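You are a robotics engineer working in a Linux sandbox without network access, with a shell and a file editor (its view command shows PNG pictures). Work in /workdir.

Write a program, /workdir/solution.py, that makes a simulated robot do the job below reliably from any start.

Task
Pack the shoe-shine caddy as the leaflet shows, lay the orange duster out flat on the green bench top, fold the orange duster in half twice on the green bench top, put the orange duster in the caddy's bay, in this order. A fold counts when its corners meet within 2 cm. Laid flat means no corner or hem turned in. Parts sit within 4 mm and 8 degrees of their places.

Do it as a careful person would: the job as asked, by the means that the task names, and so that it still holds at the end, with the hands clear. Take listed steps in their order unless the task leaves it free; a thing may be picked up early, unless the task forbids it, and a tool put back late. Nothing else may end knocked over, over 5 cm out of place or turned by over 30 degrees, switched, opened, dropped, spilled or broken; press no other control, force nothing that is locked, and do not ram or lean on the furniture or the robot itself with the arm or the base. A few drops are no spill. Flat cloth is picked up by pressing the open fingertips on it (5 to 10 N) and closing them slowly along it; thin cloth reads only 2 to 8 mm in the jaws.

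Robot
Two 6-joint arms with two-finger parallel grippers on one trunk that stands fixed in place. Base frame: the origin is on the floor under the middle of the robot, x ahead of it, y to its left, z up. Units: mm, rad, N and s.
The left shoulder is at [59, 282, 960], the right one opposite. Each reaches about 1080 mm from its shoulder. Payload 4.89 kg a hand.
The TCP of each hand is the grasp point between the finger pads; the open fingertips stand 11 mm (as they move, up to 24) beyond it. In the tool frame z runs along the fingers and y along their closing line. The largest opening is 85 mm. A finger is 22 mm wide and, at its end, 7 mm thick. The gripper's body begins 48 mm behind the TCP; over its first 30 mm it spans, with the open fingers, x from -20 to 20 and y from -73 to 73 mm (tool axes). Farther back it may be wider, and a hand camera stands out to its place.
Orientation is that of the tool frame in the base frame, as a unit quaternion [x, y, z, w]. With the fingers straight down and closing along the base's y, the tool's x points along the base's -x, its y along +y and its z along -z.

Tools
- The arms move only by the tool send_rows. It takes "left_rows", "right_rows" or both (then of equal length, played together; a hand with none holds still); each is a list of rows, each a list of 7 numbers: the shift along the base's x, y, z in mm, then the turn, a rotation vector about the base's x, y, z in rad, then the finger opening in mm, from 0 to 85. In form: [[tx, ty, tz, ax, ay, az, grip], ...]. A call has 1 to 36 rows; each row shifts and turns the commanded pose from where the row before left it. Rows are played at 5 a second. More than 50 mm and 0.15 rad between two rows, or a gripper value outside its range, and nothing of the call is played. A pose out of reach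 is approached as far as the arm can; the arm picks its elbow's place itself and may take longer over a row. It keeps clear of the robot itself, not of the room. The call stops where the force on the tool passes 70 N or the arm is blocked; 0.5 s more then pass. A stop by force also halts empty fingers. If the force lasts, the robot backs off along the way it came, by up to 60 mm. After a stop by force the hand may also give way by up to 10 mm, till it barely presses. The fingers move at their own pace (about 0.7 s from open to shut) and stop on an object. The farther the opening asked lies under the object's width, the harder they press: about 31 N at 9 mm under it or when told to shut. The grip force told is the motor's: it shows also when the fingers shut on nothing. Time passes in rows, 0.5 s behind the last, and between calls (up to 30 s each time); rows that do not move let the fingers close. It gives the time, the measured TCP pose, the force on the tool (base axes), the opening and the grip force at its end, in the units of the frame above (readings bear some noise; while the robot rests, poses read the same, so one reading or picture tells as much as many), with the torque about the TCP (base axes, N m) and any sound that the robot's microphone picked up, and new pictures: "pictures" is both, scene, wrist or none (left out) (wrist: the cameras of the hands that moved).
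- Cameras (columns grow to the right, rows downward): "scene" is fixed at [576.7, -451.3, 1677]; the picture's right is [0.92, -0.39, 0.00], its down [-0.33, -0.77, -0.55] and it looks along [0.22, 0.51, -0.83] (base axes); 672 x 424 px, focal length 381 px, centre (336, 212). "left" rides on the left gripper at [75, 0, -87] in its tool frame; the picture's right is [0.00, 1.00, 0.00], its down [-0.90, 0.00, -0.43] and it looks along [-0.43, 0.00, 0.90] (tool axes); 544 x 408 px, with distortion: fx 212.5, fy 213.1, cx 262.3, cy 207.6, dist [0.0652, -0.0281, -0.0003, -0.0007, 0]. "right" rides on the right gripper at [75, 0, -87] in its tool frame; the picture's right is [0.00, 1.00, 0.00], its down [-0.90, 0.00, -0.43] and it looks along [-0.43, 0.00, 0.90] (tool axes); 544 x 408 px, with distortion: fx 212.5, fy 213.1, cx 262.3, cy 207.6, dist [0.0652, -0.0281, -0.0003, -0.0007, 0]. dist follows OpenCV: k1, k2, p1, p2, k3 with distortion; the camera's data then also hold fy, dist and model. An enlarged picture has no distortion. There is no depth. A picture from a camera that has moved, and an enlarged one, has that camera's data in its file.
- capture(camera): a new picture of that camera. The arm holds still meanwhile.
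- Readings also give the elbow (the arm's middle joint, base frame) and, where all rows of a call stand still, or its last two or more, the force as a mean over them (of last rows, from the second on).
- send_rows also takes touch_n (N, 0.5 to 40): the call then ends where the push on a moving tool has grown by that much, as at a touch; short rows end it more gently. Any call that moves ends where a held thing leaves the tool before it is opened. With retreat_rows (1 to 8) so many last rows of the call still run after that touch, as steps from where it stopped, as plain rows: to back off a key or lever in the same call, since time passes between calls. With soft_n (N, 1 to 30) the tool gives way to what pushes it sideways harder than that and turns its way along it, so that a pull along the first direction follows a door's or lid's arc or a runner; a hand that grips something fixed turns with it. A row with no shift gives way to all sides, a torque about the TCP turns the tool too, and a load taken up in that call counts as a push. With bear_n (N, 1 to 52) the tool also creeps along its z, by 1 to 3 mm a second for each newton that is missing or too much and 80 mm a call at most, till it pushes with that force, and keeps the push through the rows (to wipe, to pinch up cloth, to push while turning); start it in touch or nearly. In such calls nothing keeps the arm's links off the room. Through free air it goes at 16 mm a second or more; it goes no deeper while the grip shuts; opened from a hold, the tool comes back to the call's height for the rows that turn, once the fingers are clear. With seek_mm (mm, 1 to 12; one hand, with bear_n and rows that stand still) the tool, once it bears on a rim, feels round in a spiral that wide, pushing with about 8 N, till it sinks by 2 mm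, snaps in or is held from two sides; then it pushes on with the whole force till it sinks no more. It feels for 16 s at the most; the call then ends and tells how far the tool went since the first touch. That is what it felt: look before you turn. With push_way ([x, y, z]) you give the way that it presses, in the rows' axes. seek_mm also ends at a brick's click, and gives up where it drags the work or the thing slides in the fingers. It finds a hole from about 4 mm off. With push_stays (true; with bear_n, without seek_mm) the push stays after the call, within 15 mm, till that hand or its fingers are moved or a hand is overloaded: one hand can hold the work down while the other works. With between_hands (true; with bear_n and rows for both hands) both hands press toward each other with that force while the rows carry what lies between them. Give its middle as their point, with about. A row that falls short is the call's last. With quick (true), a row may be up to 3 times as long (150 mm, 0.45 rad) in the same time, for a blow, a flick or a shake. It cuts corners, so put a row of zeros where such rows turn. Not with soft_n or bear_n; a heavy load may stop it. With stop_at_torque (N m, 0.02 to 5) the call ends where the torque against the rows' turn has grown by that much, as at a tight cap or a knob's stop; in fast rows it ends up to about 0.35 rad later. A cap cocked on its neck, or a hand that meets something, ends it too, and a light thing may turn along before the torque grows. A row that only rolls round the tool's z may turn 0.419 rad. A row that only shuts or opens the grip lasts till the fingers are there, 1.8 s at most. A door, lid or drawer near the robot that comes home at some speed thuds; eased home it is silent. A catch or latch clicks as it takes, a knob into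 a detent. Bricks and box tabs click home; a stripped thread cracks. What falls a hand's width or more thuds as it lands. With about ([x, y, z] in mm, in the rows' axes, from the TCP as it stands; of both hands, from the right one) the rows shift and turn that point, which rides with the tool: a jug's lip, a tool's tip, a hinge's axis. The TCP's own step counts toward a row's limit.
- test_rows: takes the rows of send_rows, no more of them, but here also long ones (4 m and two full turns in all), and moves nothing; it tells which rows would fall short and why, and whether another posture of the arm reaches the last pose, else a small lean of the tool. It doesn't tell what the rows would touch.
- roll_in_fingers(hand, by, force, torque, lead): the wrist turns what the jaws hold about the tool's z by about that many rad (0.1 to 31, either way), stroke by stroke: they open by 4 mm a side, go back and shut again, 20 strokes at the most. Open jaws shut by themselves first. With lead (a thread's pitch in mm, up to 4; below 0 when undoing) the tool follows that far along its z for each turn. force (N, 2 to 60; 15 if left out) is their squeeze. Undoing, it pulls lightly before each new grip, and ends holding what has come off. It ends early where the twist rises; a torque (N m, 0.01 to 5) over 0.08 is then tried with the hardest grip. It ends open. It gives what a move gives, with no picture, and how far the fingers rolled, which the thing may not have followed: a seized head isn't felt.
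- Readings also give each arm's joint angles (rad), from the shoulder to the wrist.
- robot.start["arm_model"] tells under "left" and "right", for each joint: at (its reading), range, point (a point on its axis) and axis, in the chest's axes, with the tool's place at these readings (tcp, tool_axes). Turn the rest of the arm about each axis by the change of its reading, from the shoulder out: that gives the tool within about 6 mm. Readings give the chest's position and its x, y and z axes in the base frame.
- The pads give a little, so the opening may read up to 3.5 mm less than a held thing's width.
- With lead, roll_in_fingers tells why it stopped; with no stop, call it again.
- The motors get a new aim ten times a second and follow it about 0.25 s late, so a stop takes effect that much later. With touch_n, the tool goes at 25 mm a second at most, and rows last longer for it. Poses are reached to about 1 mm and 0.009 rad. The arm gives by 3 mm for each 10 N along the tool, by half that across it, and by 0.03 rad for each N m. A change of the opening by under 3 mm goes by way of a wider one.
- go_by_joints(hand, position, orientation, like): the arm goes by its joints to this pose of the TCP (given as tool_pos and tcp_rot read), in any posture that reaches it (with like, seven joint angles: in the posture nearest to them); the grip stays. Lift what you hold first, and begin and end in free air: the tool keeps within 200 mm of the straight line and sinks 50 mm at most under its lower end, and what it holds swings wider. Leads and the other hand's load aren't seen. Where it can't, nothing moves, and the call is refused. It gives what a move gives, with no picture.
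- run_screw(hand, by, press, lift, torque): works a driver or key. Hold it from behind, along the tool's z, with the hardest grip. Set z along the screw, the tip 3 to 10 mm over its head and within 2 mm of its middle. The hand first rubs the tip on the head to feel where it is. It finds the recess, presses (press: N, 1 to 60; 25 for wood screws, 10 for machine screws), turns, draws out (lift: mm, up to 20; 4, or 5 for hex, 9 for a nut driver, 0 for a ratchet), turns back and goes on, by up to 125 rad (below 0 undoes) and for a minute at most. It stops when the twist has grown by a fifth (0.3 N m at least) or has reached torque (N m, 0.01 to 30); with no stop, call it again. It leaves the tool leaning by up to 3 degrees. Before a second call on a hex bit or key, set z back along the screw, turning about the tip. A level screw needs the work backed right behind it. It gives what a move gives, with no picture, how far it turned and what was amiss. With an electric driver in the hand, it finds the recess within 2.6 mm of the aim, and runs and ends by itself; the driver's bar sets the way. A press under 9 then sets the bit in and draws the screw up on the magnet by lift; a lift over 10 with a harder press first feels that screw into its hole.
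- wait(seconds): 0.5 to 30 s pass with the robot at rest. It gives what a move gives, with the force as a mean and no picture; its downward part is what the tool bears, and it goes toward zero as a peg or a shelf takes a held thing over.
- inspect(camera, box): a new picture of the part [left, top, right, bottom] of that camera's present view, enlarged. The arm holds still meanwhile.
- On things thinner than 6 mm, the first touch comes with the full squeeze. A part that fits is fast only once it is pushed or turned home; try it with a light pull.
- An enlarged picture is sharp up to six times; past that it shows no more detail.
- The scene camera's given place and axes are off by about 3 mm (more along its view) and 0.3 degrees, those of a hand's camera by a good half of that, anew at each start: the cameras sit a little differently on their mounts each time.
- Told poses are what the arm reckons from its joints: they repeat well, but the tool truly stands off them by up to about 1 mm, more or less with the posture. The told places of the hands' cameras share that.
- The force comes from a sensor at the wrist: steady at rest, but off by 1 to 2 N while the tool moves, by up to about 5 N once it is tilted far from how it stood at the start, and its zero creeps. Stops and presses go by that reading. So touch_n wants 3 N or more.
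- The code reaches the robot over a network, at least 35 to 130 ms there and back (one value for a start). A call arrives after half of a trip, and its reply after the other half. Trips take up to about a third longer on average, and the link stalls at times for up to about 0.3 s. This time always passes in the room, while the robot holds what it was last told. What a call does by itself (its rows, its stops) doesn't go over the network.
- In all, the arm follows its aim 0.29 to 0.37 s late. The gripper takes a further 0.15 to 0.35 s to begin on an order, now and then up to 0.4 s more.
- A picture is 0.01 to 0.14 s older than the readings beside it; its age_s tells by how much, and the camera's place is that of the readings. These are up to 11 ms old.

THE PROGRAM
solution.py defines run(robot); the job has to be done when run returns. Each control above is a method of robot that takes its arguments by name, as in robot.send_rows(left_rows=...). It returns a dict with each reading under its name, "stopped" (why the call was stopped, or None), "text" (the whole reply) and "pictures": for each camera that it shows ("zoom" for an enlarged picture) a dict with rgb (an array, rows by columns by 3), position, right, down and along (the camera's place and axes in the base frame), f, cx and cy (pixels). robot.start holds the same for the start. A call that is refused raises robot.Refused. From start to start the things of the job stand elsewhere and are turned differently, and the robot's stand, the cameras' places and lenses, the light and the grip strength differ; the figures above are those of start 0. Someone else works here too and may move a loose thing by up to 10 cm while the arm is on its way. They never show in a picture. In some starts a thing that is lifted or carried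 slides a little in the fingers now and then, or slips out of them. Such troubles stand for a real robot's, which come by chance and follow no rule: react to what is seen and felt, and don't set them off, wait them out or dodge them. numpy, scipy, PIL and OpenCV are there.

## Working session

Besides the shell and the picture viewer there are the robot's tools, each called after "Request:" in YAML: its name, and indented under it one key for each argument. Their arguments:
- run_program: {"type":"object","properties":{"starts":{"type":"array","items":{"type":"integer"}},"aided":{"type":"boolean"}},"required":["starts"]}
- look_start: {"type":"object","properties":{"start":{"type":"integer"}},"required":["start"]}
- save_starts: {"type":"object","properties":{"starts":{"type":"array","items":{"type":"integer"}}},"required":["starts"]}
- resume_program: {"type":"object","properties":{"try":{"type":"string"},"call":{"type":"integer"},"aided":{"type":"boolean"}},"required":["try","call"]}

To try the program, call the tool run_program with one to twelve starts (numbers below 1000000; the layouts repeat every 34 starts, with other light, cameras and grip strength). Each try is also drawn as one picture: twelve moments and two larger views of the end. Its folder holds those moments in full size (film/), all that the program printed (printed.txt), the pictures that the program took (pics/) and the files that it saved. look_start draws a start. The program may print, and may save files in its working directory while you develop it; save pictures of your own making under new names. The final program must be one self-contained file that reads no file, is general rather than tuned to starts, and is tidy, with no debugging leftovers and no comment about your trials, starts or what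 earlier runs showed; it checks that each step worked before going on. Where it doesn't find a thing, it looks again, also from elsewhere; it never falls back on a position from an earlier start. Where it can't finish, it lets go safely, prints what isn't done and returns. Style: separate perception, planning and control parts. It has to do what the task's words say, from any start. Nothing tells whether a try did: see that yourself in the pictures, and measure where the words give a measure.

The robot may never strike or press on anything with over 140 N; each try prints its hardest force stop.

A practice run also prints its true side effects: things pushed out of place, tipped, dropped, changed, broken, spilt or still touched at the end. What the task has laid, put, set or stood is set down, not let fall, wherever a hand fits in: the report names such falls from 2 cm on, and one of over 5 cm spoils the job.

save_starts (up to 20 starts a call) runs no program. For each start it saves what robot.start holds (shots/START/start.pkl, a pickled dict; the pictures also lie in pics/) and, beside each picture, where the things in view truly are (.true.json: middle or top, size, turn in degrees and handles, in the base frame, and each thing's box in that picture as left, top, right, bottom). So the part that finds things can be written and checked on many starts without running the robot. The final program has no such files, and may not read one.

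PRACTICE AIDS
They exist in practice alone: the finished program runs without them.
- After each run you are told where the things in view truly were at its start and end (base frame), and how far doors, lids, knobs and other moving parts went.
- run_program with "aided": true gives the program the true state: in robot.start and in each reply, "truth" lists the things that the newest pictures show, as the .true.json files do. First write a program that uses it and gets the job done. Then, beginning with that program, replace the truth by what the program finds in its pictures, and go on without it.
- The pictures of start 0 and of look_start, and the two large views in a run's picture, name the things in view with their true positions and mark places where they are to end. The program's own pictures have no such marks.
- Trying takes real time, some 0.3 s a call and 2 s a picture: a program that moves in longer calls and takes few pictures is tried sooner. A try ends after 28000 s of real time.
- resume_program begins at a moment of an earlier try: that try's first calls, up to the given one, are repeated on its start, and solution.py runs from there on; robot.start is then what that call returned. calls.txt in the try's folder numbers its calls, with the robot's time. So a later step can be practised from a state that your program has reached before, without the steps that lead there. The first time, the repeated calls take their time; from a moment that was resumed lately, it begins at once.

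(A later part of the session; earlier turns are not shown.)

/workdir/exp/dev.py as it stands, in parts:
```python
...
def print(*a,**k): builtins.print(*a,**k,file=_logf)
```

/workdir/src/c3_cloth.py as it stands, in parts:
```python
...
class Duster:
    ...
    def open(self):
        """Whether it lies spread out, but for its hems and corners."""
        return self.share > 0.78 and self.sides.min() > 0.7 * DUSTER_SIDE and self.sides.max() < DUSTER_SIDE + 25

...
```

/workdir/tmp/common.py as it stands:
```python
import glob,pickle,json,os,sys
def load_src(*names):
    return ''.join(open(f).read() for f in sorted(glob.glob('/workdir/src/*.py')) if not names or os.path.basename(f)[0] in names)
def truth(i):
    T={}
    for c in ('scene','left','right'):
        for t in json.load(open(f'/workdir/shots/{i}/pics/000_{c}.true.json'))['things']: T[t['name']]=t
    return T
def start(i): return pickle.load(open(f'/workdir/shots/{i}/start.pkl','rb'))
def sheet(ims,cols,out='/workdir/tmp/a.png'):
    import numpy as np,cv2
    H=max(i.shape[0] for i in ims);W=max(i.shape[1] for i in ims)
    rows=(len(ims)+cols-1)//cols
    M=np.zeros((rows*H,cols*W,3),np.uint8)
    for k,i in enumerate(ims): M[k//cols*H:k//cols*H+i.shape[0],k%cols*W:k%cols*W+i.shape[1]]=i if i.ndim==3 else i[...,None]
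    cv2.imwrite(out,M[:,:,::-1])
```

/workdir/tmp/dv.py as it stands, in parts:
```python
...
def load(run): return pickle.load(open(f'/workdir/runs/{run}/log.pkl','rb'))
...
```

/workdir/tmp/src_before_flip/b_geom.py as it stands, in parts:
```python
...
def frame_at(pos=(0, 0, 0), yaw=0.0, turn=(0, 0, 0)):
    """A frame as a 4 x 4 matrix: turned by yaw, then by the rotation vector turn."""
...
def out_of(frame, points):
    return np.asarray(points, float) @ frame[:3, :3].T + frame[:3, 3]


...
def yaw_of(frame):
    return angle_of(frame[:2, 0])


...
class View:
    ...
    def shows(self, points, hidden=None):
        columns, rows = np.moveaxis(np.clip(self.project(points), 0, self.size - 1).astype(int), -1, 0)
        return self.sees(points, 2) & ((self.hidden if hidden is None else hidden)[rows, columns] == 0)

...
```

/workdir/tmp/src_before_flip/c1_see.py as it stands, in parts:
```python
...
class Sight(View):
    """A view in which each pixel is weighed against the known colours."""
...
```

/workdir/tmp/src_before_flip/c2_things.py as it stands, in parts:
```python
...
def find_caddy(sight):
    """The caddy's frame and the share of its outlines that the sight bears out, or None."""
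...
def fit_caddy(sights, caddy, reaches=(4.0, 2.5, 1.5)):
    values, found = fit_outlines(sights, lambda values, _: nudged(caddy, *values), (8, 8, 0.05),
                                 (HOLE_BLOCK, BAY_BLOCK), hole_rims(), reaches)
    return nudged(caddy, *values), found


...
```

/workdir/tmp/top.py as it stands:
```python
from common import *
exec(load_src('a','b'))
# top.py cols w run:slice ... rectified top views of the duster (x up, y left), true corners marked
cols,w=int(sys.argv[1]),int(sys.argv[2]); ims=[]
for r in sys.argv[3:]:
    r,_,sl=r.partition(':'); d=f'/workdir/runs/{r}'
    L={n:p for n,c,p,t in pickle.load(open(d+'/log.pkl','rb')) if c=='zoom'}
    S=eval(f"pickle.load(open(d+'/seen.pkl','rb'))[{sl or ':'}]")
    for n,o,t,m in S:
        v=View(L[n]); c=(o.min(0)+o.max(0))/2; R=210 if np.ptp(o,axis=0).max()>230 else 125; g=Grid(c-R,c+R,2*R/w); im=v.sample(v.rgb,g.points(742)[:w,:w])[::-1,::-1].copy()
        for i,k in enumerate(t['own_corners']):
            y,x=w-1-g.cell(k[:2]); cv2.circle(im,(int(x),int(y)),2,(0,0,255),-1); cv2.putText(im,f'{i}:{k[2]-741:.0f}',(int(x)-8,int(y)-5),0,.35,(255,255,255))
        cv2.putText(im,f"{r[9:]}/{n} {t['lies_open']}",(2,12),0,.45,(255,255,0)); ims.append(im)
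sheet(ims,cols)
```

```bash
cd /workdir; for s in 6 7 9 10 11; do echo "== $s"; grep -v "held thing left the tool; the commanded p$" runs/062_start$s/dev.txt | cut -c1-100 | sed 's/ seen//; s/pinched/P/; s/^\[\([0-9]*\) [0-9]*\]/\1/' | tr '\n' '|' | sed 's/|    wipe/ W/g; s/|\([0-9]* P\)/\n\1/g'; echo; done
```

```text
== 6
{'diagonal': False, 'sweep': 25.0, 'bias': 0, 'force': 5.0}|22 0.27/0.26 0:0.5 3:0.4 -:0.2 -:0.1 |22 site [505. 391.] -0.25
29 P l:3 r:- w2.8 g20 w8.0 g20|duster: no room to draw the duster out; looking again|      call 40 send_rows right hand out of reach, approached as far as the arm can: row 2 (row 2: th|43 0.57/0.55 0:1.0 3:0.6 2:0.3 -:0.2 
53 P l:0 r:3 w2.4 g30 w2.4 g10|62 0.91/0.88 in 28 true [-49, 5, -66, -1] z [4, 7, 2, 2]  W 173deg [27, 28, 28, 34]|92 1.03/1.0 in 12 true [-2, 7, -4, -8] z [12, 7, 1, 22]  W -142deg [12]|104 1.04/1.0 in 4 true [-3, 6, 5, 4] z [12, 7, 2, 12] |FLAT
114 P l:1 r:2 w2.1 g6 w2.4 g19|125 0.95/0.92 in 21 true [-29, 5, -67, 0] z [0, 0, 12, 0]  W 176deg [13, 17, 21, 26]|156 0.94/0.91 in 22 true [-32, 2, -68, 1] z [0, 0, 12, 0]  W -8deg [29, 22, 17, 15]|182 0.92/0.88 in 28 true [-57, 7, -72, 2] z [0, 0, 11, 0] 
192 P l:- r:- w2.8 g5 w4.5 g18|203 0.89/0.87 in 34 true [-58, 4, -81, -7] z [3, 0, 0, 4]  W 175deg [29, 31, 34, 46]|230 0.98/0.94 in 17 true [-1, 7, -80, -21] z [19, 0, 0, 1]  W -140deg [17]|240 0.99/0.95 in 17 true [-2, 5, -75, -19] z [19, 0, 0, 1]  W 172deg [11, 42]|      call 247 send_rows right hand out of reach, approached as far as the arm can: row 4 (row 4: th|      call 248 send_rows right hand out of reach, approached as far as the arm can: row 2 (row 2: th|duster: a hand fell short of its goal; looking again|      call 250 send_rows right hand out of reach, approached as far as the arm can: row 2 (row 2: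 th|255 1.01/1.0 in 23 true [2, 6, -8, 0] z [18, 0, 0, -28] 
262 P l:1 r:2 w2.4 g20 w2.8 g14|271 1.04/1.0 in 7 true [-2, 3, -6, 7] z [0, 14, 16, 0] |FLAT
281 P l:0 r:3 w2.4 g21 w2.4 g10|290 0.97/0.94 in 19 true [-37, 4, -47, -11] z [14, 0, 0, 24]  W -134deg [19]|298 0.97/0.94 in 14 true [-37, 5, -38, -3] z [14, 0, 0, 22]  W -179deg [18, 14, 12, 16]|330 0.96/0.94 in 14 true [-34, 4, -35, -3] z [9, 0, 0, 16]  W -133deg [8]|      call 337 send_rows right hand out of reach, approached as far as the arm can: row 6 (row 6: th|      call 338 send_rows right hand out of reach, approached as far as the arm can: row 4 (row 4: th|341 0.91/0.92 in 38 true [-36, 5, -44, 2] z [9, 0, 0, -43]  W -3deg [64, 38, 11, 18]|367 1.01/0.91 0:0.8 3:0.5 1:0.2 3:0.2 
373 P l:1 w2.8 g30|378 0.59/0.57 0:0.8 -:0.4 -:0.4 -:0.2 
388 P l:0 r:- w2.8 g11 w2.4 g30|399 0.85/0.83 in 47 true [-83, 2, -76, -12] z [1, 0, 0, 3]  W 176deg [50, 47, 46, 45]|426 0.84/0.83 in 50 true [-90, 3, -78, -15] z [2, 0, 0, 2]  W -11deg [46, 49, 50, 53]|454 0.81/0.77 in 58 true [-110, 4, -87, -12] z [2, 0, 0, 2] |GAVE UP the duster does not lie flat|real 1527.7009105682373|
== 7
{'diagonal': True, 'sweep': 25.0, 'bias': -0.8, 'force': 5.0}|22 0.30/0.3 3:0.6 -:0.3 -:0.1 0:0.1 |22 site [711. 316.] -0.5
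30 P l:3 r:- w2.0 g41 w2.3 g43|39 0.67/0.65 0:0.8 -:0.3 3:0.2 2:0.1 
47 P l:3 r:2 w3.3 g43 w2.0 g30|68 0.94/0.92 in 19 true [5, -9, -23, -10] z [0, 3, 6, 0]  W 177deg [19, 19, 18, 9]|94 1.03/1.0 in 5 true [5, 4, -3, 6] z [0, 3, 1, 2] |FLAT
101 P l:0 r:1 w2.0 g29 w2.0 g28|122 1.03/1.0 in 12 true [-17, -6, 2, 4] z [4, 10, 0, 6]  W -144deg [12]|131 1.03/1.0 in 4 true [-3, 2, 2, 2] z [4, 8, 0, 6] |FLAT
138 P l:3 r:2 w2.3 g36 w1.7 g41|157 0.90/0.89 in 31 true [1, -56, -11, -57] z [0, 0, 3, 10]  W -176deg [29, 28, 31, 28]|183 1.03/1.0 in 15 true [-4, 0, -9, -6] z [0, 0, 7, 8]  W 142deg [15]|191 1.04/1.0 in 6 true [-3, 2, 0, 2] z [0, 0, 7, 4] |FLAT
198 P l:0 r:1 w2.0 g32 w2.0 g37|219 1.01/0.99 in 12 true [-16, -21, -2, -2] z [13, 12, 1, 7]  W -143deg [12]|227 1.02/0.99 in 7 true [-7, -13, -2, -1] z [13, 9, 1, 7] |FLAT
234 P l:3 r:2 w2.3 g35 w0.0 g24|duster: the duster is not in the jaws; looking again|241 1.00/0.97 in 24 true [-5, -16, -12, -18] z [12, 9, 0, 2] 
248 P l:- r:2 w3.3 g28 w1.7 g29|267 0.79/0.78 -:0.9 0:0.9 1:0.5 -:0.2 
274 P l:0 r:1 w2.0 g28 w1.7 g42|293 0.93/0.9 in 26 true [-13, -55, -9, -20] z [15, 11, 0, 9]  W 174deg [9, 19, 26, 31]|319 1.03/1.0 in 13 true [-6, -4, -8, -9] z [2, 12, 0, 9]  W -142deg [7]|327 1.03/1.0 in 13 true [-1, 1, -8, -8] z [2, 10, 0, 9]  W 37deg [13]|337 1.04/1.0 in 10 true [-1, 1, -5, -5] z [2, 10, 0, 10] |GAVE UP the duster does not lie flat|real 1116.897644996643|
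== 9
{'diagonal': True, 'sweep': 0.0, 'bias': 0, 'force': 5.0}|26 0.28/0.29 3:0.7 0:0.2 -:0.1 -:0.1 |26 site [532. 360.] -0.25
37 P l:3 r:- w2.4 g19 w1.2 g9|      call 38 send_rows stopped in row 11 (right hand): the held thing left the tool; the commanded|duster: stopped in row 11 (right hand): the held thing left the tool; the commanded pose is now the |46 0.30/0.29 -:0.3 0:0.2 3:0.1 1:0.1 
53 P l:- r:0 w11.2 g25 w1.9 g24|64 0.65/0.64 2:0.9 0:0.1 1:0.1 -:0.1 
74 P l:2 r:1 w0.0 g8 w3.1 g19|duster: the duster is not in the jaws; looking again|81 0.64/0.62 2:0.3 1:0.3 0:0.1 -:0.1 
88 P l:2 r:1 w1.9 g22 w2.4 g22|97 0.88/0.86 in 47 true [-86, -18, -33, -3] z [0, 1, 12, 18]  W 166deg [10, 31, 47, 56]|125 0.95/0.92 in 30 true [-85, -31, -1, 0] z [1, 1, 8, 17]  W 164deg [30, 68]|143 0.96/0.95 2:0.9 3:0.6 0:0.5 -:0.1 
151 P l:2 r:3 w1.9 g21 w1.9 g25|170 0.84/0.83 in 46 true [-15, -104, -13, -82] z [1, 0, 13, 26]  W 178deg [53, 46, 46, 48]|197 0.84/0.82 in 47 true [-9, -105, -11, -96] z [2, 0, 12, 14]  W -1deg [49, 47, 47, 55]|223 0.84/0.82 in 47 true [-16, -110, -9, -92] z [2, 0, 12, 15]  W 44deg [19]|231 0.84/0.83 in 46 true [-13, -110, -10, -92] z [2, 0, 12, 15] 
238 P l:- r:0 w2.9 g12 w1.9 g21|257 0.86/0.84 in 45 true [-19, -77, -1, -70] z [7, 1, 8, 11]  W 179deg [47, 45, 43, 33]|283 0.89/0.86 in 39 true [-33, -66, 0, -59] z [3, 1, 9, 11]  W 180deg [48, 39, 29, 28]|310 0.91/0.88 in 29 true [-23, -49, -2, -60] z [3, 1, 9, 10]  W -178deg [36, 29, 28, 29]|338 0.77/0.79 2:0.7 -:0.7 3:0.6 -:0.2 
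346 P l:- r:2 w1.9 g13 w1.9 g22|357 0.95/0.92 in 22 true [-25, -66, -10, 0] z [1, 0, 33, 0]  W 122deg [22]|367 1.03/1.0 in 24 true [-24, -35, 2, -2] z [2, 0, 9, 0] 
374 P l:0 r:3 w1.9 g22 w2.4 g20|393 0.98/0.95 in 36 true [-23, -25, -61, -43] z [2, 10, 0, 2]  W -147deg [36]|403 1.01/0.98 in 19 true [-26, -30, -10, -18] z [2, 10, 0, 15]  W 32deg [19]|411 1.03/1.0 in 12 true [-16, -17, -11, -18] z [2, 17, 0, 14]  W -148deg [12]|419 1.03/1.0 in 13 true [-18, -21, -5, -9] z [2, 17, 0, 16]  W 31deg [13]|427 1.03/1.0 in 11 true [-12, -15, -6, -11] z [2, 19, 0, 16]  W -60deg [8]|435 1.03/1.0 in 12 true [-13, -12, -3, -11] z [2, 19, 0, 16] |GAVE UP the duster does not lie flat|real 1415.2574400901794|
== 10
{'diagonal': False, 'sweep': 25.0, 'bias': -0.8, 'force': 5.0}|22 0.35/0.34 3:0.8 2:0.4 1:0.1 -:0.1 |22 site [707. 364.] -0.5
29 P l:3 r:2 w2.6 g28 w2.9 g14|40 0.91/0.9 in 22 true [5, -21, -20, 3] z [0, 2, 8, 0]  W 179deg [5, 22, 21]|60 0.92/0.9 in 18 true [4, -3, -31, 3] z [0, 2, 7, 0]  W 176deg [8, 5, 18, 10]|89 0.90/0.88 in 23 true [5, -5, -33, 2] z [0, 3, 0, 0]  W -102deg [27, 20, 5]|110 0.93/0.9 in 20 true [6, -37, -2, 4] z [0, 2, 0, 0]  W -6deg [29, 20, 6]|130 0.93/0.91 in 18 true [5, -36, -1, 4] z [0, 3, 0, 0]  W -97deg [13, 66]|144 0.93/0.92 in 15 true [2, -38, 0, 5] z [0, 3, 0, 0]  W 85deg [76, 15]|158 0.94/0.93 in 15 true [4, -37, 3, 5] z [0, 3, 0, 0]  W 174deg [13, 27]|174 0.97/0.95 in 9 true [4, -12, 1, 2] z [0, 3, 5, 0]  W 167deg [9, 9]|188 0.97/0.95 in 11 true [5, 0, -12, 3] z [0, 3, 9, 0] 
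195 P l:0 r:1 w2.6 g22 w2.6 g33|204 0.91/0.89 in 30 true [3, -50, 5, -48] z [2, 3, 2, 7]  W 177deg [24, 29, 30, 29]|233 1.02/0.98 in 4 true [1, 0, 2, 4] z [5, 11, 2, 7] |FLAT
240 P l:3 r:2 w2.6 g23 w2.6 g26|251 0.95/0.94 in 15 true [4, -34, -3, -32] z [0, 0, 11, 13]  W -177deg [16, 15, 15, 16]|277 0.95/0.94 in 17 true [3, -32, -2, -33] z [0, 0, 5, 12]  W 3deg [17, 17, 17, 16]|303 0.94/0.91 in 24 true [3, -49, -2, -36] z [0, 0, 5, 11] 
310 P l:0 r:- w10.9 g33 w2.9 g13|323 0.89/0.88 in 30 true [-1, -61, 3, -69] z [6, 2, 2, 1]  W 176deg [44, 30, 29, 28]|351 1.02/1.0 in 7 true [2, -2, -1, 3] z [9, 13, 2, 0] |FLAT
359 P l:3 r:2 w2.9 g20 w2.6 g21|370 0.96/0.93 in 16 true [3, -34, -1, -36] z [0, 0, 11, 23]  W -178deg [17, 15, 16, 16]|399 0.96/0.94 in 15 true [3, -33, 4, -30] z [0, 0, 6, 0]  W -1deg [15, 15, 14, 14]|425 0.93/0.91 in 24 true [4, -54, 2, -32] z [0, 0, 6, 1] 
433 P l:0 r:- w3.5 g25 w2.6 g20|454 0.89/0.88 in 30 true [0, -60, 2, -73] z [2, 2, 0, 0]  W 177deg [45, 30, 29, 27]|482 1.02/0.99 in 10 true [2, -1, -1, -6] z [19, 13, 0, 0]  W -134deg [10]|490 1.00/1.0 in 22 true [2, -9, 5, 2] z [13, -34, 0, 0] 
500 P l:3 r:2 w2.6 g22 w2.9 g5|515 0.95/0.93 in 17 true [5, -36, 0, -34] z [0, 0, 12, 13]  W -177deg [16, 14, 17, 18]|542 0.96/0.94 in 17 true [5, -32, 0, -33] z [1, 0, 5, 10]  W 3deg [18, 17, 16, 16]|570 0.94/0.91 in 23 true [3, -55, 0, -32] z [0, 0, 5, 10] 
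577 P l:0 r:- w10.2 g31 w2.9 g24|588 0.82/0.81 in 51 true [-2, -70, 4, -47] z [3, 3, 3, 0]  W 174deg [44, 45, 51, 64]|615 0.83/0.82 in 47 true [-5, -69, 4, -49] z [4, 2, 3, 0]  W 179deg [45, 44, 47, 62]|641 0.83/0.82 in 48 true [-5, -70, 5, -49] z [4, 2, 3, 0]  W 4deg [62, 48, 45, 44]|669 0.83/0.82 in 49 true [-3, -69, 2, -49] z [4, 2, 3, 0] |GAVE UP the duster does not lie flat|real 1887.0822882652283|
== 11
{'diagonal': True, 'sweep': 25.0, 'bias': -0.4, 'force': 5.0}|22 0.33/0.33 3:0.7 2:0.4 0:0.1 -:0.1 |22 site [834. 256.] -0.25
32 P l:3 r:2 w2.3 g12 w2.3 g10|41 0.80/0.79 in 55 true [-100, -22, -73, -23] z [2, 4, 0, 25]  W 92deg [48, 50, 55, 52]|67 0.89/0.88 in 30 true [-61, -10, -30, -22] z [6, 4, 0, 16]  W 92deg [31, 29, 30, 28]|93 1.02/0.99 in 12 true [-4, -4, -1, -2] z [13, 4, 0, 0]  W 137deg [12]|101 1.03/1.0 in 7 true [-3, -5, 1, 4] z [13, 4, 0, 1]  W -133deg [7]|109 1.03/1.0 in 7 true [-4, 6, 5, 2] z [13, 4, 0, 0] |FLAT
119 P l:0 r:1 w2.0 g15 w2.9 g11|138 0.85/0.83 in 46 true [-40, -85, 2, -59] z [40, 2, 4, 11]  W 179deg [44, 44, 46, 45]|164 0.89/0.88 in 33 true [-20, -73, 4, -53] z [27, 2, 4, 11]  W 175deg [29, 30, 33, 45]|190 0.96/0.98 in 22 true [-11, -21, 3, 2] z [0, -47, 4, 11]  W 173deg [22, 51]|204 0.96/0.97 in 25 true [-11, -24, 4, 3] z [0, -53, 4, 11]  W -8deg [56, 25]|218 0.95/0.96 in 27 true [-10, -29, 3, 2] z [0, -56, 3, 11]  W -143deg [15]|226 0.94/0.96 in 31 true [-10, -34, 3, 1] z [0, -61, 3, 11] 
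236 P l:3 r:2 w2.0 g9 w2.0 g26|251 0.90/0.88 in 33 true [-2, -62, -11, -44] z [2, 0, 2, 25]  W 177deg [29, 31, 33, 30]|279 1.02/1.0 in 10 true [-3, 0, -4, 4] z [2, 0, 3, 0]  W -131deg [7]|287 1.01/1.0 in 11 true [-5, 1, -1, 3] z [2, 0, 2, 0]  W -41deg [11]|295 1.02/1.0 in 8 true [0, 2, 1, 4] z [2, 0, 3, 0] 
305 P l:0 r:1 w0.0 g0 w2.9 g17|duster: the duster is not in the jaws; looking again|312 1.02/0.99 in 16 true [-10, -5, 0, 1] z [0, 0, 3, 0] 
322 P l:0 r:3 w0.0 g0 w2.0 g26|duster: the duster is not in the jaws; looking again|329 1.01/0.99 in 15 true [-8, -5, -10, -4] z [0, 0, 3, 0] 
339 P l:0 r:3 w1.6 g6 w2.3 g12|duster: stopped in row 5 (left hand): the held thing left the tool; the commanded pose is now the me|349 0.69/0.68 0:0.6 -:0.1 3:0.1 2:0.1 
360 P l:0 r:3 w0.0 g3 w3.2 g26|duster: the duster is not in the jaws; looking again|367 0.68/0.67 0:0.5 3:0.1 -:0.1 2:0.1 
374 P l:3 r:- w2.3 g26 w2.9 g26|383 0.76/0.75 0:0.6 -:0.1 2:0.1 3:0.0 |GAVE UP the duster does not lie flat|real 1276.7936472892761|
```

```bash
cd /workdir; python3 tmp/top.py 8 200 062_start3:2:10 062_start4:3:11 062_start7:-8: 062_start9:3:11 062_start10:3:11 062_start6:3:11
```

```text
(no output)
```

View /workdir/tmp/a.png

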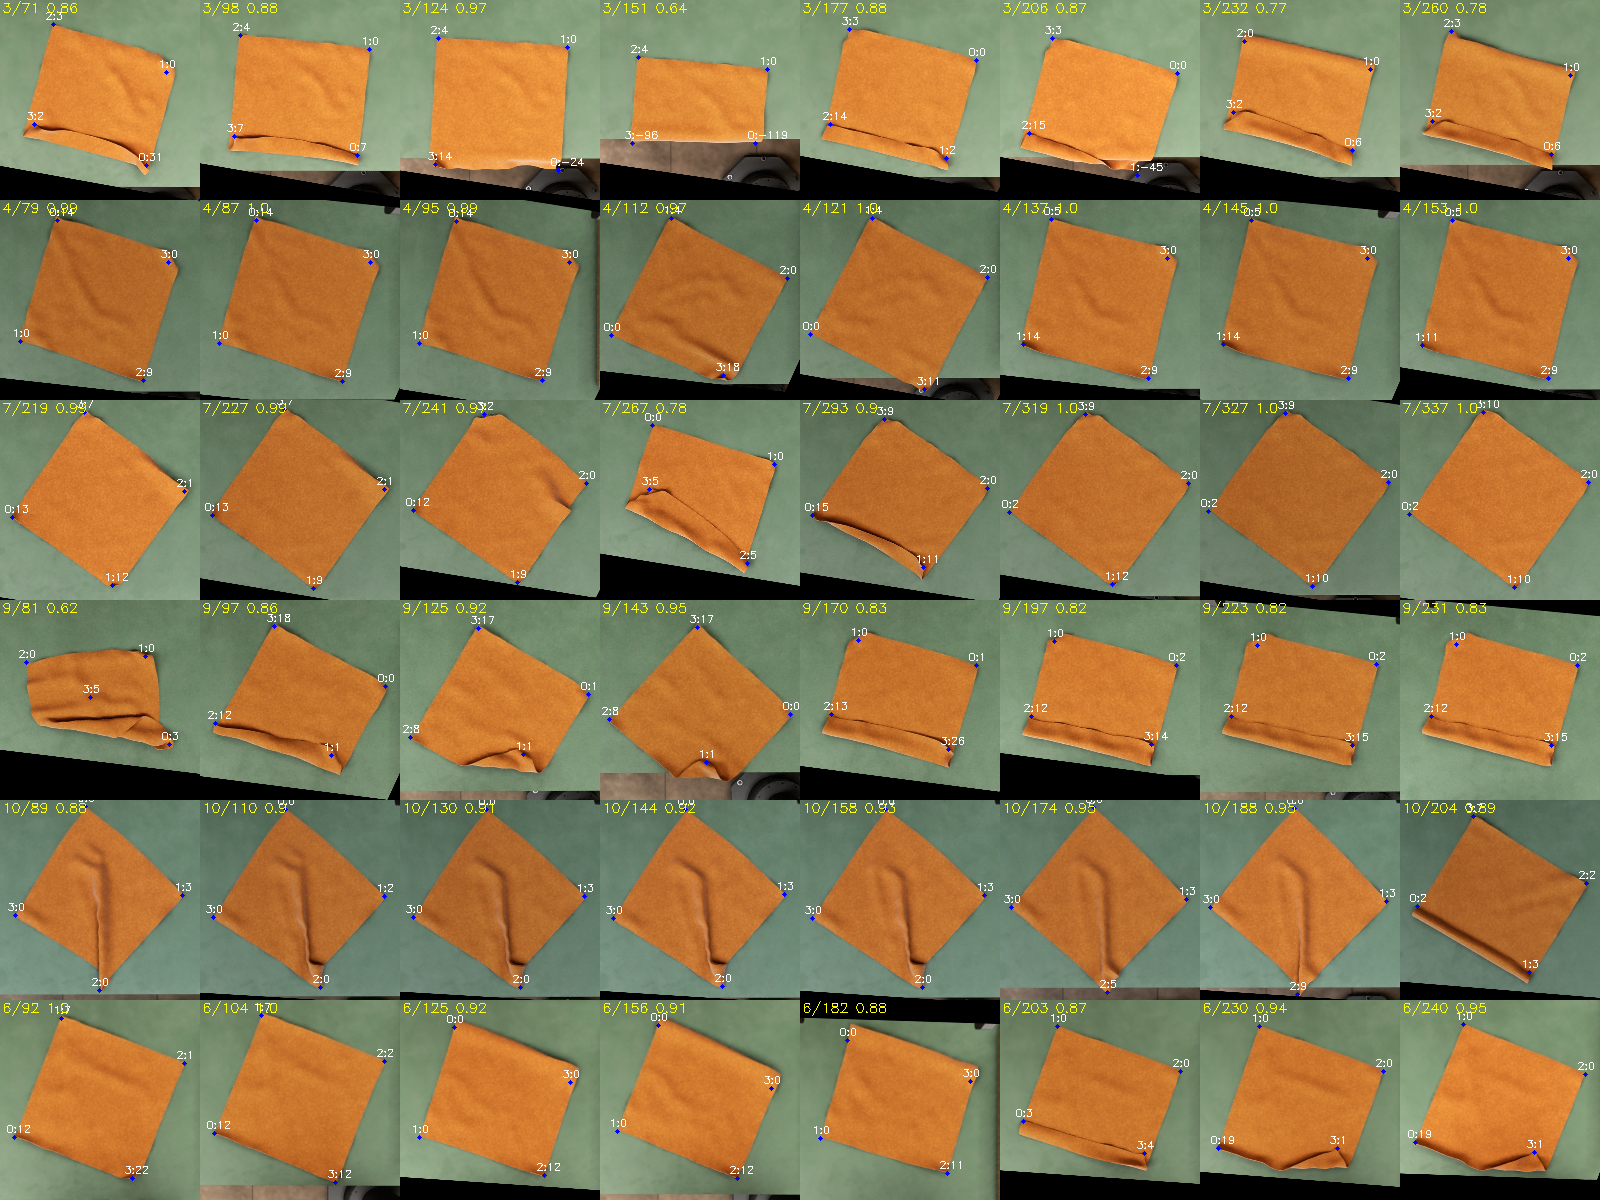

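```bash
cd /workdir; python3 - <<'E'
import pickle
for r in ('062_start1','062_start6'):
  H=pickle.load(open(f'/workdir/runs/{r}/hist.pkl','rb'))
  for n,name,k,x in H:
    if r.endswith('1'): print(n,name,x.get('right_tool_pos'))
    for l in x['text'].split('\n'):
        if 'out of reach' in l: print(n,l[:170],x['left_tool_pos'],x['right_tool_pos'],x['right_tcp_rot'])
E
cat > tmp/g1.py <<'E'
from common import *
exec(load_src())
ims=[]
for n,c,p,t in pickle.load(open('/workdir/runs/062_start1/log.pkl','rb')):
    s=Sight(p,np.eye(4)); r=find_caddy(s); print(n,r and (r[0][:2,3],yaw_of(r[0]),r[1])); ims.append(p['rgb'])
sheet(ims,3)
E
cd tmp; python3 g1.py; cat ../src/c1_see.py
```

```text
1 send_rows [615.1, -356.8, 997.3]
2 send_rows [580.4, -70.9, 1211.4]
3 capture None
4 send_rows [736.5, -130.8, 1213.6]
5 capture None
6 send_rows [512.1, -103.5, 1209.0]
7 capture None
8 send_rows [618.5, 95.4, 1213.3]
9 capture None
10 send_rows [791.6, -50.1, 1207.5]
11 capture None
40 right hand out of reach, approached as far as the arm can: row 2 (row 2: the arm would meet the other arm; short by 9.0 mm and 0.0 rad) [390.0, 480.3, 1119.3] [384.1, 422.0, 798.4] [-0.614, 0.79, -0.002, -0.001]
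247 right hand out of reach, approached as far as the arm can: row 4 (row 4: the arm would meet the other arm; short by 11.0 mm and 0.0 rad) [390.3, 479.8, 1120.2] [270.2, 293.1, 811.6] [-0.555, 0.832, -0.001, 0.0]
248 right hand out of reach, approached as far as the arm can: row 2 (row 2: the arm would meet the other arm; short by 42.0 mm and 0.07 rad) [390.3, 479.9, 1120.2] [271.4, 291.3, 812.9] [-0.555, 0.832, 0.0, 0.0]
250 right hand out of reach, approached as far as the arm can: row 2 (row 2: the arm would meet the other arm; short by 15.0 mm and 0.0 rad) [390.3, 479.9, 1120.2] [271.0, 291.2, 825.9] [-0.554, 0.832, -0.001, 0.001]
337 right hand out of reach, approached as far as the arm can: row 6 (row 6: the arm would meet the robot's body; short by 2.0 mm and 0.0 rad) [389.4, 480.0, 1119.9] [250.2, 263.1, 760.0] [0.765, -0.644, -0.001, -0.002]
338 right hand out of reach, approached as far as the arm can: row 4 (row 4: the arm would meet the other arm; short by 12.0 mm and 0.0 rad) [389.2, 479.8, 1120.0] [250.0, 262.6, 797.1] [0.765, -0.644, 0.0, -0.002]
3 (array([ 492.31474355, -111.61648275]), 0.008270433587820574, 0.7941176470588235)
5 (array([ 557.48266752, -129.36158637]), 1.5674975952805403, 0.6190476190476191)
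7 (array([ 492.57659602, -111.79788996]), 0.008588801798786082, 0.7942122186495176)
9 (array([ 501.24542541, -114.18638088]), -3.1296247102576458, 0.6686390532544378)
11 None


# ======================================================================================
# Perception: colours and outlines
# ======================================================================================

class Sight(View):
    """A view in which each pixel is weighed against the known colours."""

    @cached_property
    def tones(self):
        """Each pixel in the measures of COLOURS."""
        rgb = cv2.GaussianBlur(self.rgb.astype(np.float32), (0, 0), 0.7)
        red, green, blue = np.moveaxis(rgb, -1, 0)
        bench = (green > 1.1 * red) & (green > 1.06 * blue) & (green > 35)
        base = np.median(rgb[bench], 0) if bench.mean() > 0.01 else np.array([100.0, 125.0, 97.0])
        logs = np.log(rgb + 8) - np.log(base + 8)
        return np.dstack([logs.mean(2), logs[..., 0] - logs[..., 1], logs[..., 2] - logs[..., 1]]
                         ).astype(np.float32)

    @cached_property
    def likeness(self):
        """For each known colour, how surely each pixel is of it, from 0 to 1."""
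        odds = {name: np.exp(-0.5 * colour_misfit(self.tones, name)) for name in COLOURS}
        total = sum(odds.values()) + 1e-3
        return {name: (odd / total).astype(np.float32) for name, odd in odds.items()}


def colour_misfit(tones, name):
    """How ill tones fit a colour that shade may darken and gloss may take part of the way to cream."""
    matt = np.float32(COLOURS[name])
    slack = 0.07 + 0.11 * np.hypot(*matt[1:])
    misfits = []
    for gloss in (0.0,) if name in ("wood", "cream", "orange") else (0.0, 0.25, 0.5):
        light, red, blue = np.moveaxis(tones - matt - gloss * (np.float32(COLOURS["cream"]) - matt), -1, 0)
        misfits.append((light / np.where(light < 0, 0.45, 0.3)) ** 2
                       + (red ** 2 + blue ** 2) / slack ** 2 + 2 * gloss)
    return np.minimum.reduce(misfits)


def colour_map(sights, points, colour):
    """How surely the points are of a colour in every sight that shows them; NaN where none does."""
    maps = [np.where(sight.shows(points), sight.sample(sight.likeness[colour], points), np.nan)
            for sight in sights]
    return np.fmin.reduce(maps)


def top_map(sights, points, colour):
    """How surely the points lie on something of a colour. Gloss only adds light, so the colour is
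    judged in the sight that shows each point darkest."""
    lights = np.array([np.where(sight.shows(points), sight.sample(sight.tones[..., 0], points), np.inf)
                       for sight in sights])
    colours = np.array([colour_map([sight], points, colour) for sight in sights])
    bare = np.fmax.reduce([colour_map([sight], points, "green") for sight in sights])
    return (1 - bare) * np.take_along_axis(colours, lights.argmin(0)[None], 0)[0]


def search_shape(shown, grid, shape, yaws, allowed=True):
    """Where a flat shape best fills a colour map and its surroundings don't: score, place, yaw."""
    reach = int((np.hypot(shape.half_length, shape.half_width) + 6 * grid.step) / grid.step)
    offsets = (np.stack(np.indices((2 * reach + 1,) * 2), -1) - reach) * grid.step
    seen, shown = np.isfinite(shown).astype(np.float32), np.nan_to_num(shown).astype(np.float32)

    def mean_over(kernel):
        kernel = (kernel / kernel.sum()).astype(np.float32)
        total, share = (cv2.filter2D(image, -1, kernel, borderType=cv2.BORDER_CONSTANT)
                        for image in (shown, seen))
        return total / np.maximum(share, 0.7)

    best = (-1.0, None, 0.0)
    for yaw in yaws:
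        beyond = shape.side_distance(offsets @ turn2(yaw)) / grid.step
        score = np.where(allowed, mean_over(beyond < -0.5) - mean_over((beyond > 1) & (beyond < 5)), -1.0)
        cell = np.unravel_index(score.argmax(), score.shape)
        if score[cell] > best[0]:
            best = (float(score[cell]), grid.place(cell), yaw)
    return best


def line_points(view, frame, corners, hidden):
    """Points along the convex outline of some corners, and its outward normals in the picture."""
    pixels = view.project(out_of(frame, corners))
    hull = cv2.convexHull(pixels.astype(np.float32), returnPoints=False)[:, 0]
    ends = np.roll(hull, -1)
    sides = pixels[ends] - pixels[hull]
    lengths = np.linalg.norm(sides, axis=1)
    run = np.r_[0, np.cumsum(lengths)]
    marks = np.arange(0.5, run[-1], max(4.0, run[-1] / 160))
    side = np.searchsorted(run, marks) - 1
    share = ((marks - run[side]) / lengths[side])[:, None]
    points = corners[hull[side]] * (1 - share) + corners[ends[side]] * share
    normals = sides[side, ::-1] * [1, -1] / lengths[side, None]
    shown = view.shows(out_of(frame, points), hidden)
    return points[shown], normals[shown]


def outline_points(view, frame, pieces, rims=()):
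    """What the view should show of a thing's outlines: those of its pieces and of some flat rims."""
    lines = [line_points(view, frame, rim, view.hidden) for rim in rims]
    hidden = view.hidden.copy()
    eye = into(frame, view.origin)
    for piece in sorted(pieces, key=lambda piece: piece.distance(eye)):
        lines.append(line_points(view, frame, piece.corners, hidden))
        view.cover(hidden, out_of(frame, piece.corners))
    return [np.vstack(column) for column in zip(*lines)]


def nearest_edges(view, places, normals, reach):
    """The pixels where the colour changes most, up to reach mm along each normal, and mm a pixel."""
    scale = np.maximum((places - view.origin) @ view.axes[2], 1.0) / view.focal[0]
    steps = np.linspace(-1, 1, 41)
    probes = steps * (reach / scale + 1.0)[:, None]
    pixels = (view.project(places)[:, None] + probes[..., None] * normals[:, None]).astype(np.float32)
    roots = cv2.GaussianBlur(np.sqrt(view.rgb.astype(np.float32) + 8), (0, 0), 0.9)
    change = np.gradient(cv2.remap(roots, pixels[..., 0], pixels[..., 1], cv2.INTER_CUBIC), axis=1)
    change = ndimage.gaussian_filter1d(change, 1.5, axis=1)
    strength = np.abs(change.mean(2)) + 3 * change.std(2)
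    best = (strength * (1 - 0.5 * steps ** 2)).argmax(1)
    return pixels[np.arange(len(best)), best], scale


def fit_outlines(views, frame_for, spread, pieces, rims=(), reaches=(4.0, 2.5, 1.5, 1.5)):
    """Fit a thing's outlines to the views. frame_for(values, view) is its frame for some values,
    which are expected within spread of zero. Gives the values and the share of outline found."""
    values, spread = np.zeros(len(spread)), np.array(spread, float)
    for reach in reaches:
        found = []
        for view in views:
            frame = frame_for(values, view)
            points, normals = outline_points(view, frame, pieces, rims)
            if len(points):
                found.append((view, points, normals, *nearest_edges(view, out_of(frame, points), normals, reach)))
        if sum(len(one[1]) for one in found) < 15:
            return values, 0.0

        def gaps(values):
            return np.concatenate([np.sum((view.project(out_of(frame_for(values, view), points)) - pixels)
                                          * normals, 1) * scale for view, points, normals, pixels, scale in found])

        def misfits(values):
            gap = gaps(values) / (0.3 * reach)
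            return np.r_[0.5 * np.sign(gap) * np.sqrt(np.log1p(gap ** 2)), values / spread]

        values = optimize.least_squares(misfits, values, x_scale=spread, max_nfev=20).x
    return values, float(np.mean(np.abs(gaps(values)) < np.maximum(np.concatenate([one[4] for one in found]), 0.8)))
```

View /workdir/tmp/a.png

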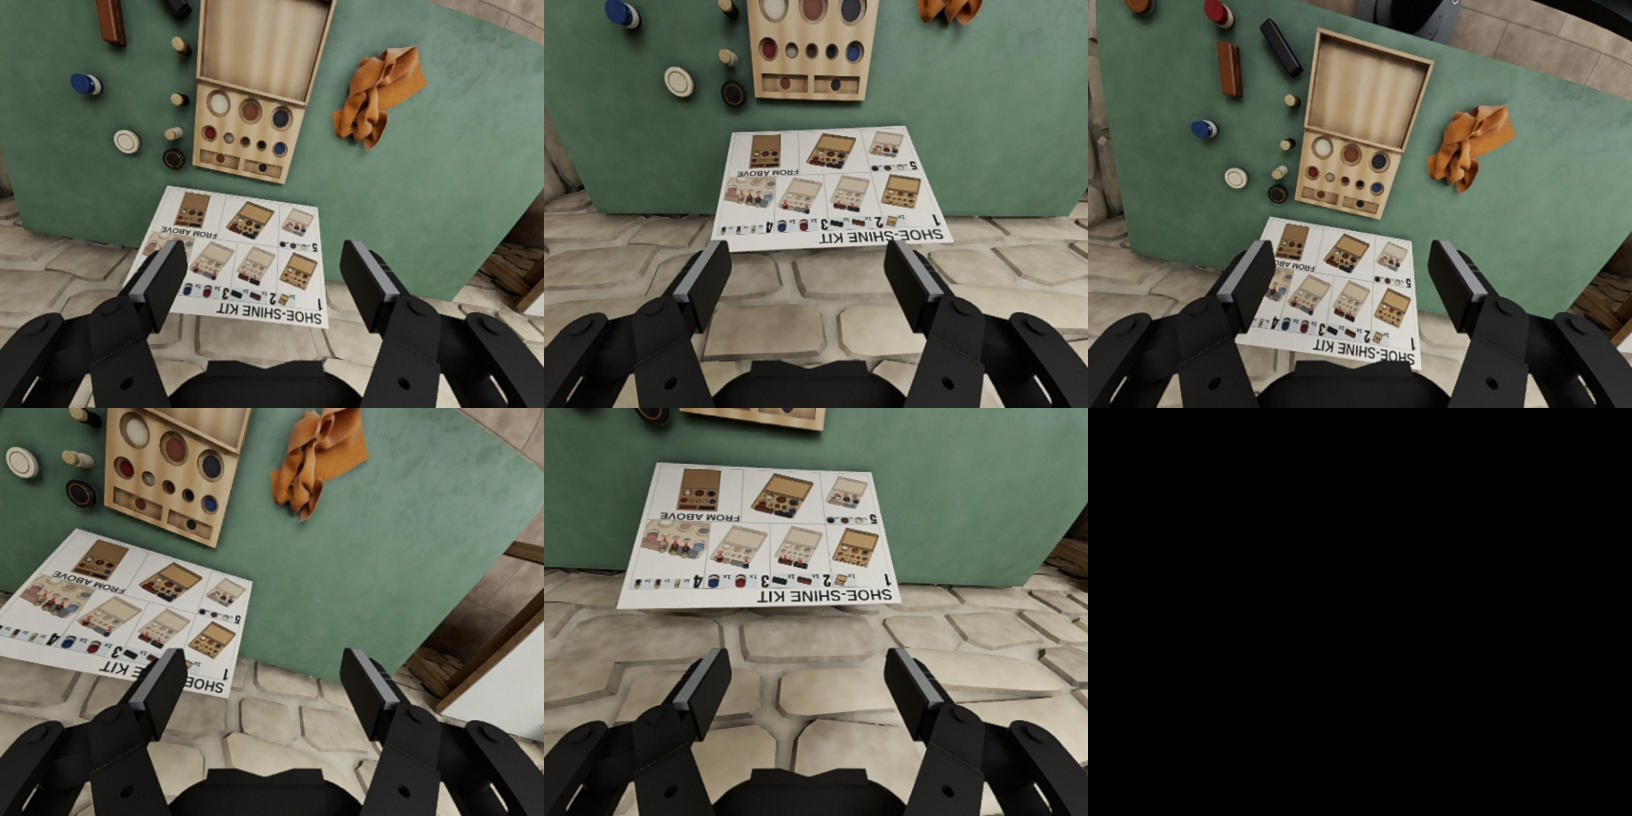

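```bash
cd /workdir/tmp; cat > g2.py <<'E'
from common import *
exec(load_src())
for d in sorted(glob.glob('/workdir/runs/062_*')+glob.glob('/workdir/runs/018_*')+glob.glob('/workdir/runs/024_*'))[int(sys.argv[1])::2]:
    i=int(d.split('start')[1]); b=np.array(truth(i)['green bench top']['top'][:2])-[135,110]; out=[]
    for n,c,p,t in [e for e in pickle.load(open(d+'/log.pkl','rb')) if e[1]=='right'][:3]:
        s=Sight(p,np.eye(4)); r=find_caddy(s)
        if r:
            ok=np.linalg.norm(r[0][:2,3]-b)<15 and abs(yaw_of(r[0]))<.1
            pts=out_of(r[0],np.stack(np.meshgrid(np.linspace(-185,185,9),np.linspace(-120,120,5),[20.]),-1).reshape(-1,3))
            flip=fit_caddy([s],r[0]@frame_at(yaw=np.pi),(12.,8,5,3))[1]
            out.append(f"{'ok' if ok else 'WRONG'} {r[1]:.2f} flip {flip:.2f} shown {s.shows(pts).mean():.2f}")
    print(d[-11:],' | '.join(out),flush=True)
E
python3 g2.py 0 > s2a.txt & python3 g2.py 1 > s2b.txt; wait; sort s2a.txt s2b.txt; sed -n 120,230p ../src/c2_things.py
```

```text
/018_start0 ok 0.93 flip 0.76 shown 1.00 | WRONG 0.56 flip 0.59 shown 0.60 | ok 0.82 flip 0.60 shown 1.00
/018_start1 ok 0.81 flip 0.64 shown 0.87 | WRONG 0.59 flip 0.52 shown 0.60 | ok 0.89 flip 0.50 shown 0.91
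/018_start2 ok 0.86 flip 0.72 shown 1.00 | WRONG 0.64 flip 0.59 shown 0.96 | ok 0.95 flip 0.58 shown 1.00
/018_start3 ok 0.77 flip 0.67 shown 1.00 | ok 0.81 flip 0.76 shown 0.78 | WRONG 0.57 flip 0.54 shown 0.67
/018_start4 ok 0.91 flip 0.76 shown 1.00 | ok 0.93 flip 0.66 shown 0.56 | ok 0.95 flip 0.60 shown 1.00
/018_start5 ok 0.88 flip 0.70 shown 1.00 | WRONG 0.58 flip 0.51 shown 1.00
/018_start6 ok 0.81 flip 0.69 shown 0.82 | ok 0.66 flip 0.59 shown 0.60 | ok 0.89 flip 0.59 shown 1.00
/018_start7 ok 0.90 flip 0.66 shown 1.00 | ok 0.87 flip 0.68 shown 0.56 | ok 0.89 flip 0.59 shown 1.00
/018_start8 ok 0.93 flip 0.68 shown 1.00 | WRONG 0.58 flip 0.58 shown 0.64 | ok 0.93 flip 0.61 shown 1.00
/018_start9 ok 0.94 flip 0.70 shown 1.00
/024_start1 ok 0.80 flip 0.67 shown 0.84 | WRONG 0.62 flip 0.52 shown 0.60 | ok 0.90 flip 0.52 shown 0.91
/024_start2 ok 0.87 flip 0.77 shown 1.00 | ok 0.95 flip 0.58 shown 1.00
/024_start3 ok 0.75 flip 0.60 shown 1.00 | ok 0.83 flip 0.71 shown 0.78 | WRONG 0.61 flip 0.51 shown 0.67
/024_start4 ok 0.90 flip 0.74 shown 1.00 | ok 0.94 flip 0.65 shown 0.56 | ok 0.96 flip 0.58 shown 1.00
/024_start5 ok 0.87 flip 0.70 shown 1.00 | WRONG 0.60 flip 0.56 shown 1.00
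/024_start6 ok 0.84 flip 0.68 shown 0.84 | WRONG 0.60 flip 0.53 shown 0.64 | ok 0.83 flip 0.60 shown 1.00
/024_start7 ok 0.92 flip 0.70 shown 1.00 | ok 0.87 flip 0.69 shown 0.56 | ok 0.91 flip 0.57 shown 1.00
/062_start0 ok 0.93 flip 0.76 shown 1.00 | WRONG 0.57 flip 0.56 shown 0.60 | ok 0.79 flip 0.59 shown 1.00
/062_start1 ok 0.79 flip 0.67 shown 0.87 | WRONG 0.62 flip 0.63 shown 0.60 | ok 0.79 flip 0.67 shown 1.00
/062_start2 ok 0.86 flip 0.72 shown 1.00 | WRONG 0.63 flip 0.62 shown 0.96 | ok 0.93 flip 0.59 shown 1.00
/062_start3 ok 0.72 flip 0.66 shown 1.00 | ok 0.80 flip 0.76 shown 0.78 | WRONG 0.61 flip 0.53 shown 0.67
/062_start4 ok 0.93 flip 0.78 shown 1.00 | ok 0.91 flip 0.73 shown 0.56 | ok 0.93 flip 0.59 shown 1.00
/062_start5 ok 0.87 flip 0.67 shown 1.00 | WRONG 0.61 flip 0.50 shown 1.00
/062_start6 ok 0.84 flip 0.68 shown 0.84 | WRONG 0.56 flip 0.57 shown 0.64 | ok 0.90 flip 0.58 shown 1.00
/062_start7 ok 0.93 flip 0.71 shown 1.00 | ok 0.86 flip 0.69 shown 0.56 | ok 0.93 flip 0.57 shown 1.00
/062_start8 ok 0.93 flip 0.68 shown 1.00 | WRONG 0.54 flip 0.57 shown 0.64 | ok 0.94 flip 0.61 shown 1.00
/062_start9 ok 0.94 flip 0.60 shown 1.00
018_start11 ok 0.91 flip 0.71 shown 1.00 | WRONG 0.55 flip 0.55 shown 0.56 | ok 0.93 flip 0.53 shown 0.93
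018_start13 ok 0.86 flip 0.69 shown 1.00 | WRONG 0.56 flip 0.53 shown 0.67 | ok 0.73 flip 0.58 shown 1.00
024_start12 ok 0.89 flip 0.69 shown 0.84 | WRONG 0.58 flip 0.91 shown 0.58
062_start10 ok 0.94 flip 0.65 shown 1.00 | WRONG 0.58 flip 0.62 shown 0.60 | ok 0.95 flip 0.58 shown 1.00
062_start11 ok 0.91 flip 0.73 shown 1.00 | ok 0.60 flip 0.54 shown 0.56 | ok 0.92 flip 0.54 shown 0.93
    _, way, _ = fit_line(foot)
    half = max(np.ptp(foot @ way) / 2, LEAFLET_WIDTH - np.ptp(foot @ way) / 2) + 3
    frame = frame_at(at((foot[0] + foot[-1]) / 2, BENCH_Z), angle_of(way) - np.pi / 2)
    return [(frame @ frame_at(turn=(0, LEAFLET_SLOPE, 0)), Prism.box((0, 90), (-half, half), (0, 305))),
            (frame, Prism.box((95, 200), (-half, half), (0, 170)))]


def hole_rims():
    rims = []
    for kind in LEAFLET_ORDER:
        foot = kind.foot
        length, width = foot.half_length + HOLE_PLAY, foot.half_width + HOLE_PLAY
        for hole in kind.holes:
            shape = Prism.disc(width, 0, 0, hole) if kind.round else Prism(width, length, 0, 0, 0, hole)
            rims.append(shape.rim(CADDY_TOP))
    return rims


def fit_caddy(sights, caddy, reaches=(4.0, 2.5, 1.5)):
    values, found = fit_outlines(sights, lambda values, _: nudged(caddy, *values), (8, 8, 0.05),
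                                 (HOLE_BLOCK, BAY_BLOCK), hole_rims(), reaches)
    return nudged(caddy, *values), found


def fit_mount(sights, caddy):
    """How a hand's camera truly sits, from several sights of the caddy; also the caddy's frame."""
    def frame_for(values, sight):
        seen = sight.frame @ frame_at(values[3:6], turn=values[6:])
        return sight.frame @ np.linalg.inv(seen) @ nudged(caddy, *values[:3])

    values, found = fit_outlines(sights, frame_for, (8, 8, 0.05, 2, 2, 3, 0.003, 0.003, 0.003),
                                 (HOLE_BLOCK, BAY_BLOCK), hole_rims(), (6.0, 4.0, 2.5, 1.5, 1.5))
    return frame_at(values[3:6], turn=values[6:]), nudged(caddy, *values[:3]), found


def fit_part(sights, kind, frame):
    values, found = fit_outlines(sights, lambda values, _: nudged(frame, *values),
                                 (6, 6, 1e-4 if kind.round else 0.15), kind.pieces)
    return nudged(frame, *values), found


def side_misfits(sights, frame):
    """How ill each colour of dauber fits the side of the dauber at this frame; None where no side shows."""
    points = out_of(frame, np.array([Prism.disc(9.5, 0, 0).rim(z) for z in range(4, 36, 3)]))
    tones = []
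    for sight in sights:
        hidden = sight.hidden.copy()
        sight.cover(hidden, out_of(frame, DAUBER.cap.corners))
        tones += list(sight.sample(sight.tones, points)[sight.shows(points, hidden)])
    if len(tones) < 30:
        return None
    return {colour: np.linalg.norm((np.median(tones, 0) - side) / (0.5, 0.2, 0.2))
            for colour, side in DAUBER_SIDES.items()}


def find_parts(sights, scene):
    """Look for the loose parts whose place is not known, the large ones first."""
    grid = Grid(scene.bench, scene.bench + BENCH_SIZE, 2.0)

    def find_top(kind, colour):
        points = grid.points(BENCH_Z + kind.cap.high)
        low = grid.points(BENCH_Z + 10)
        free = np.all([piece.distance(into(frame, low)) > 6 for frame, piece in scene.things()] + others, 0)
        shown = top_map(sights, points, colour)
        if kind is TIN:
            shown = np.where(np.isnan(shown), shown, ndimage.grey_closing(np.nan_to_num(shown), 5))
        yaws = [0.0] if kind.round else np.arange(0, np.pi, np.pi / 24)
        score, xy, yaw = search_shape(shown, grid, kind.cap, yaws, free)
        if score < 0.55:
            return None
        near = sorted(sights, key=lambda sight: np.linalg.norm(sight.origin[:2] - xy))[:3]
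        frame, _ = fit_part(near, kind, frame_at(at(xy, BENCH_Z), yaw))
        others.append(kind.foot.distance(into(frame, low)) > 6)
        return frame

    others = [scene.on_bench(grid.points(0)[..., :2], 8)]
    for kind in (BRUSH, TIN, POT):
        for part in scene.loose:
            if part.kind is kind and part.frame is None:
                part.frame = find_top(kind, part.colour)
    daubers = [part for part in scene.loose if part.kind is DAUBER and part.frame is None]
    frames = [frame for frame in (find_top(DAUBER, "wood") for _ in daubers) if frame is not None]
    judged = [(frame, misfits) for frame in frames if (misfits := side_misfits(sights, frame))]
    table = np.reshape([[misfits[part.colour] for part in daubers] for _, misfits in judged], (len(judged), len(daubers)))
    for i, j in zip(*optimize.linear_sum_assignment(table)):
        if table[i, j] < min(judged[i][1].values()) + 1.0:
            daubers[j].frame = judged[i][0]


def top_points(kind, frame):
    shares = np.array([0.15, 0.4, 0.85])[:, None, None]
    return out_of(frame, kind.cap.rim(0) * shares + kind.cap.high * UP)


def top_shown(sight, kind, frame):
    """How much of a part's top hides the bench at this frame; None where the sight does not reach it."""
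    bare = colour_map([sight], top_points(kind, frame), "green")
    return 1 - float(np.nanmean(bare)) if np.isfinite(bare).mean() > 0.6 else None


def fit_held(sight, kind, pose, hold):
    """How a part sits in the jaws now, given as its frame in the tool frame, as hold is."""
    def fit_from(first):
        def slid(values):
            return frame_at(first + values[:3], turn=(0, values[3], 0)) @ hold

        values, found = fit_outlines([sight], lambda values, _: pose.frame @ slid(values),
                                     (2, 0.4, 1, 0.015), kind.pieces, reaches=(3.0, 2.0, 1.5))
        return slid(values), found - 0.004 * np.linalg.norm(first)

    return max((fit_from(np.array([x, 0.0, 0.0])) for x in (0, -3, 3)), key=lambda fit: fit[1])
```

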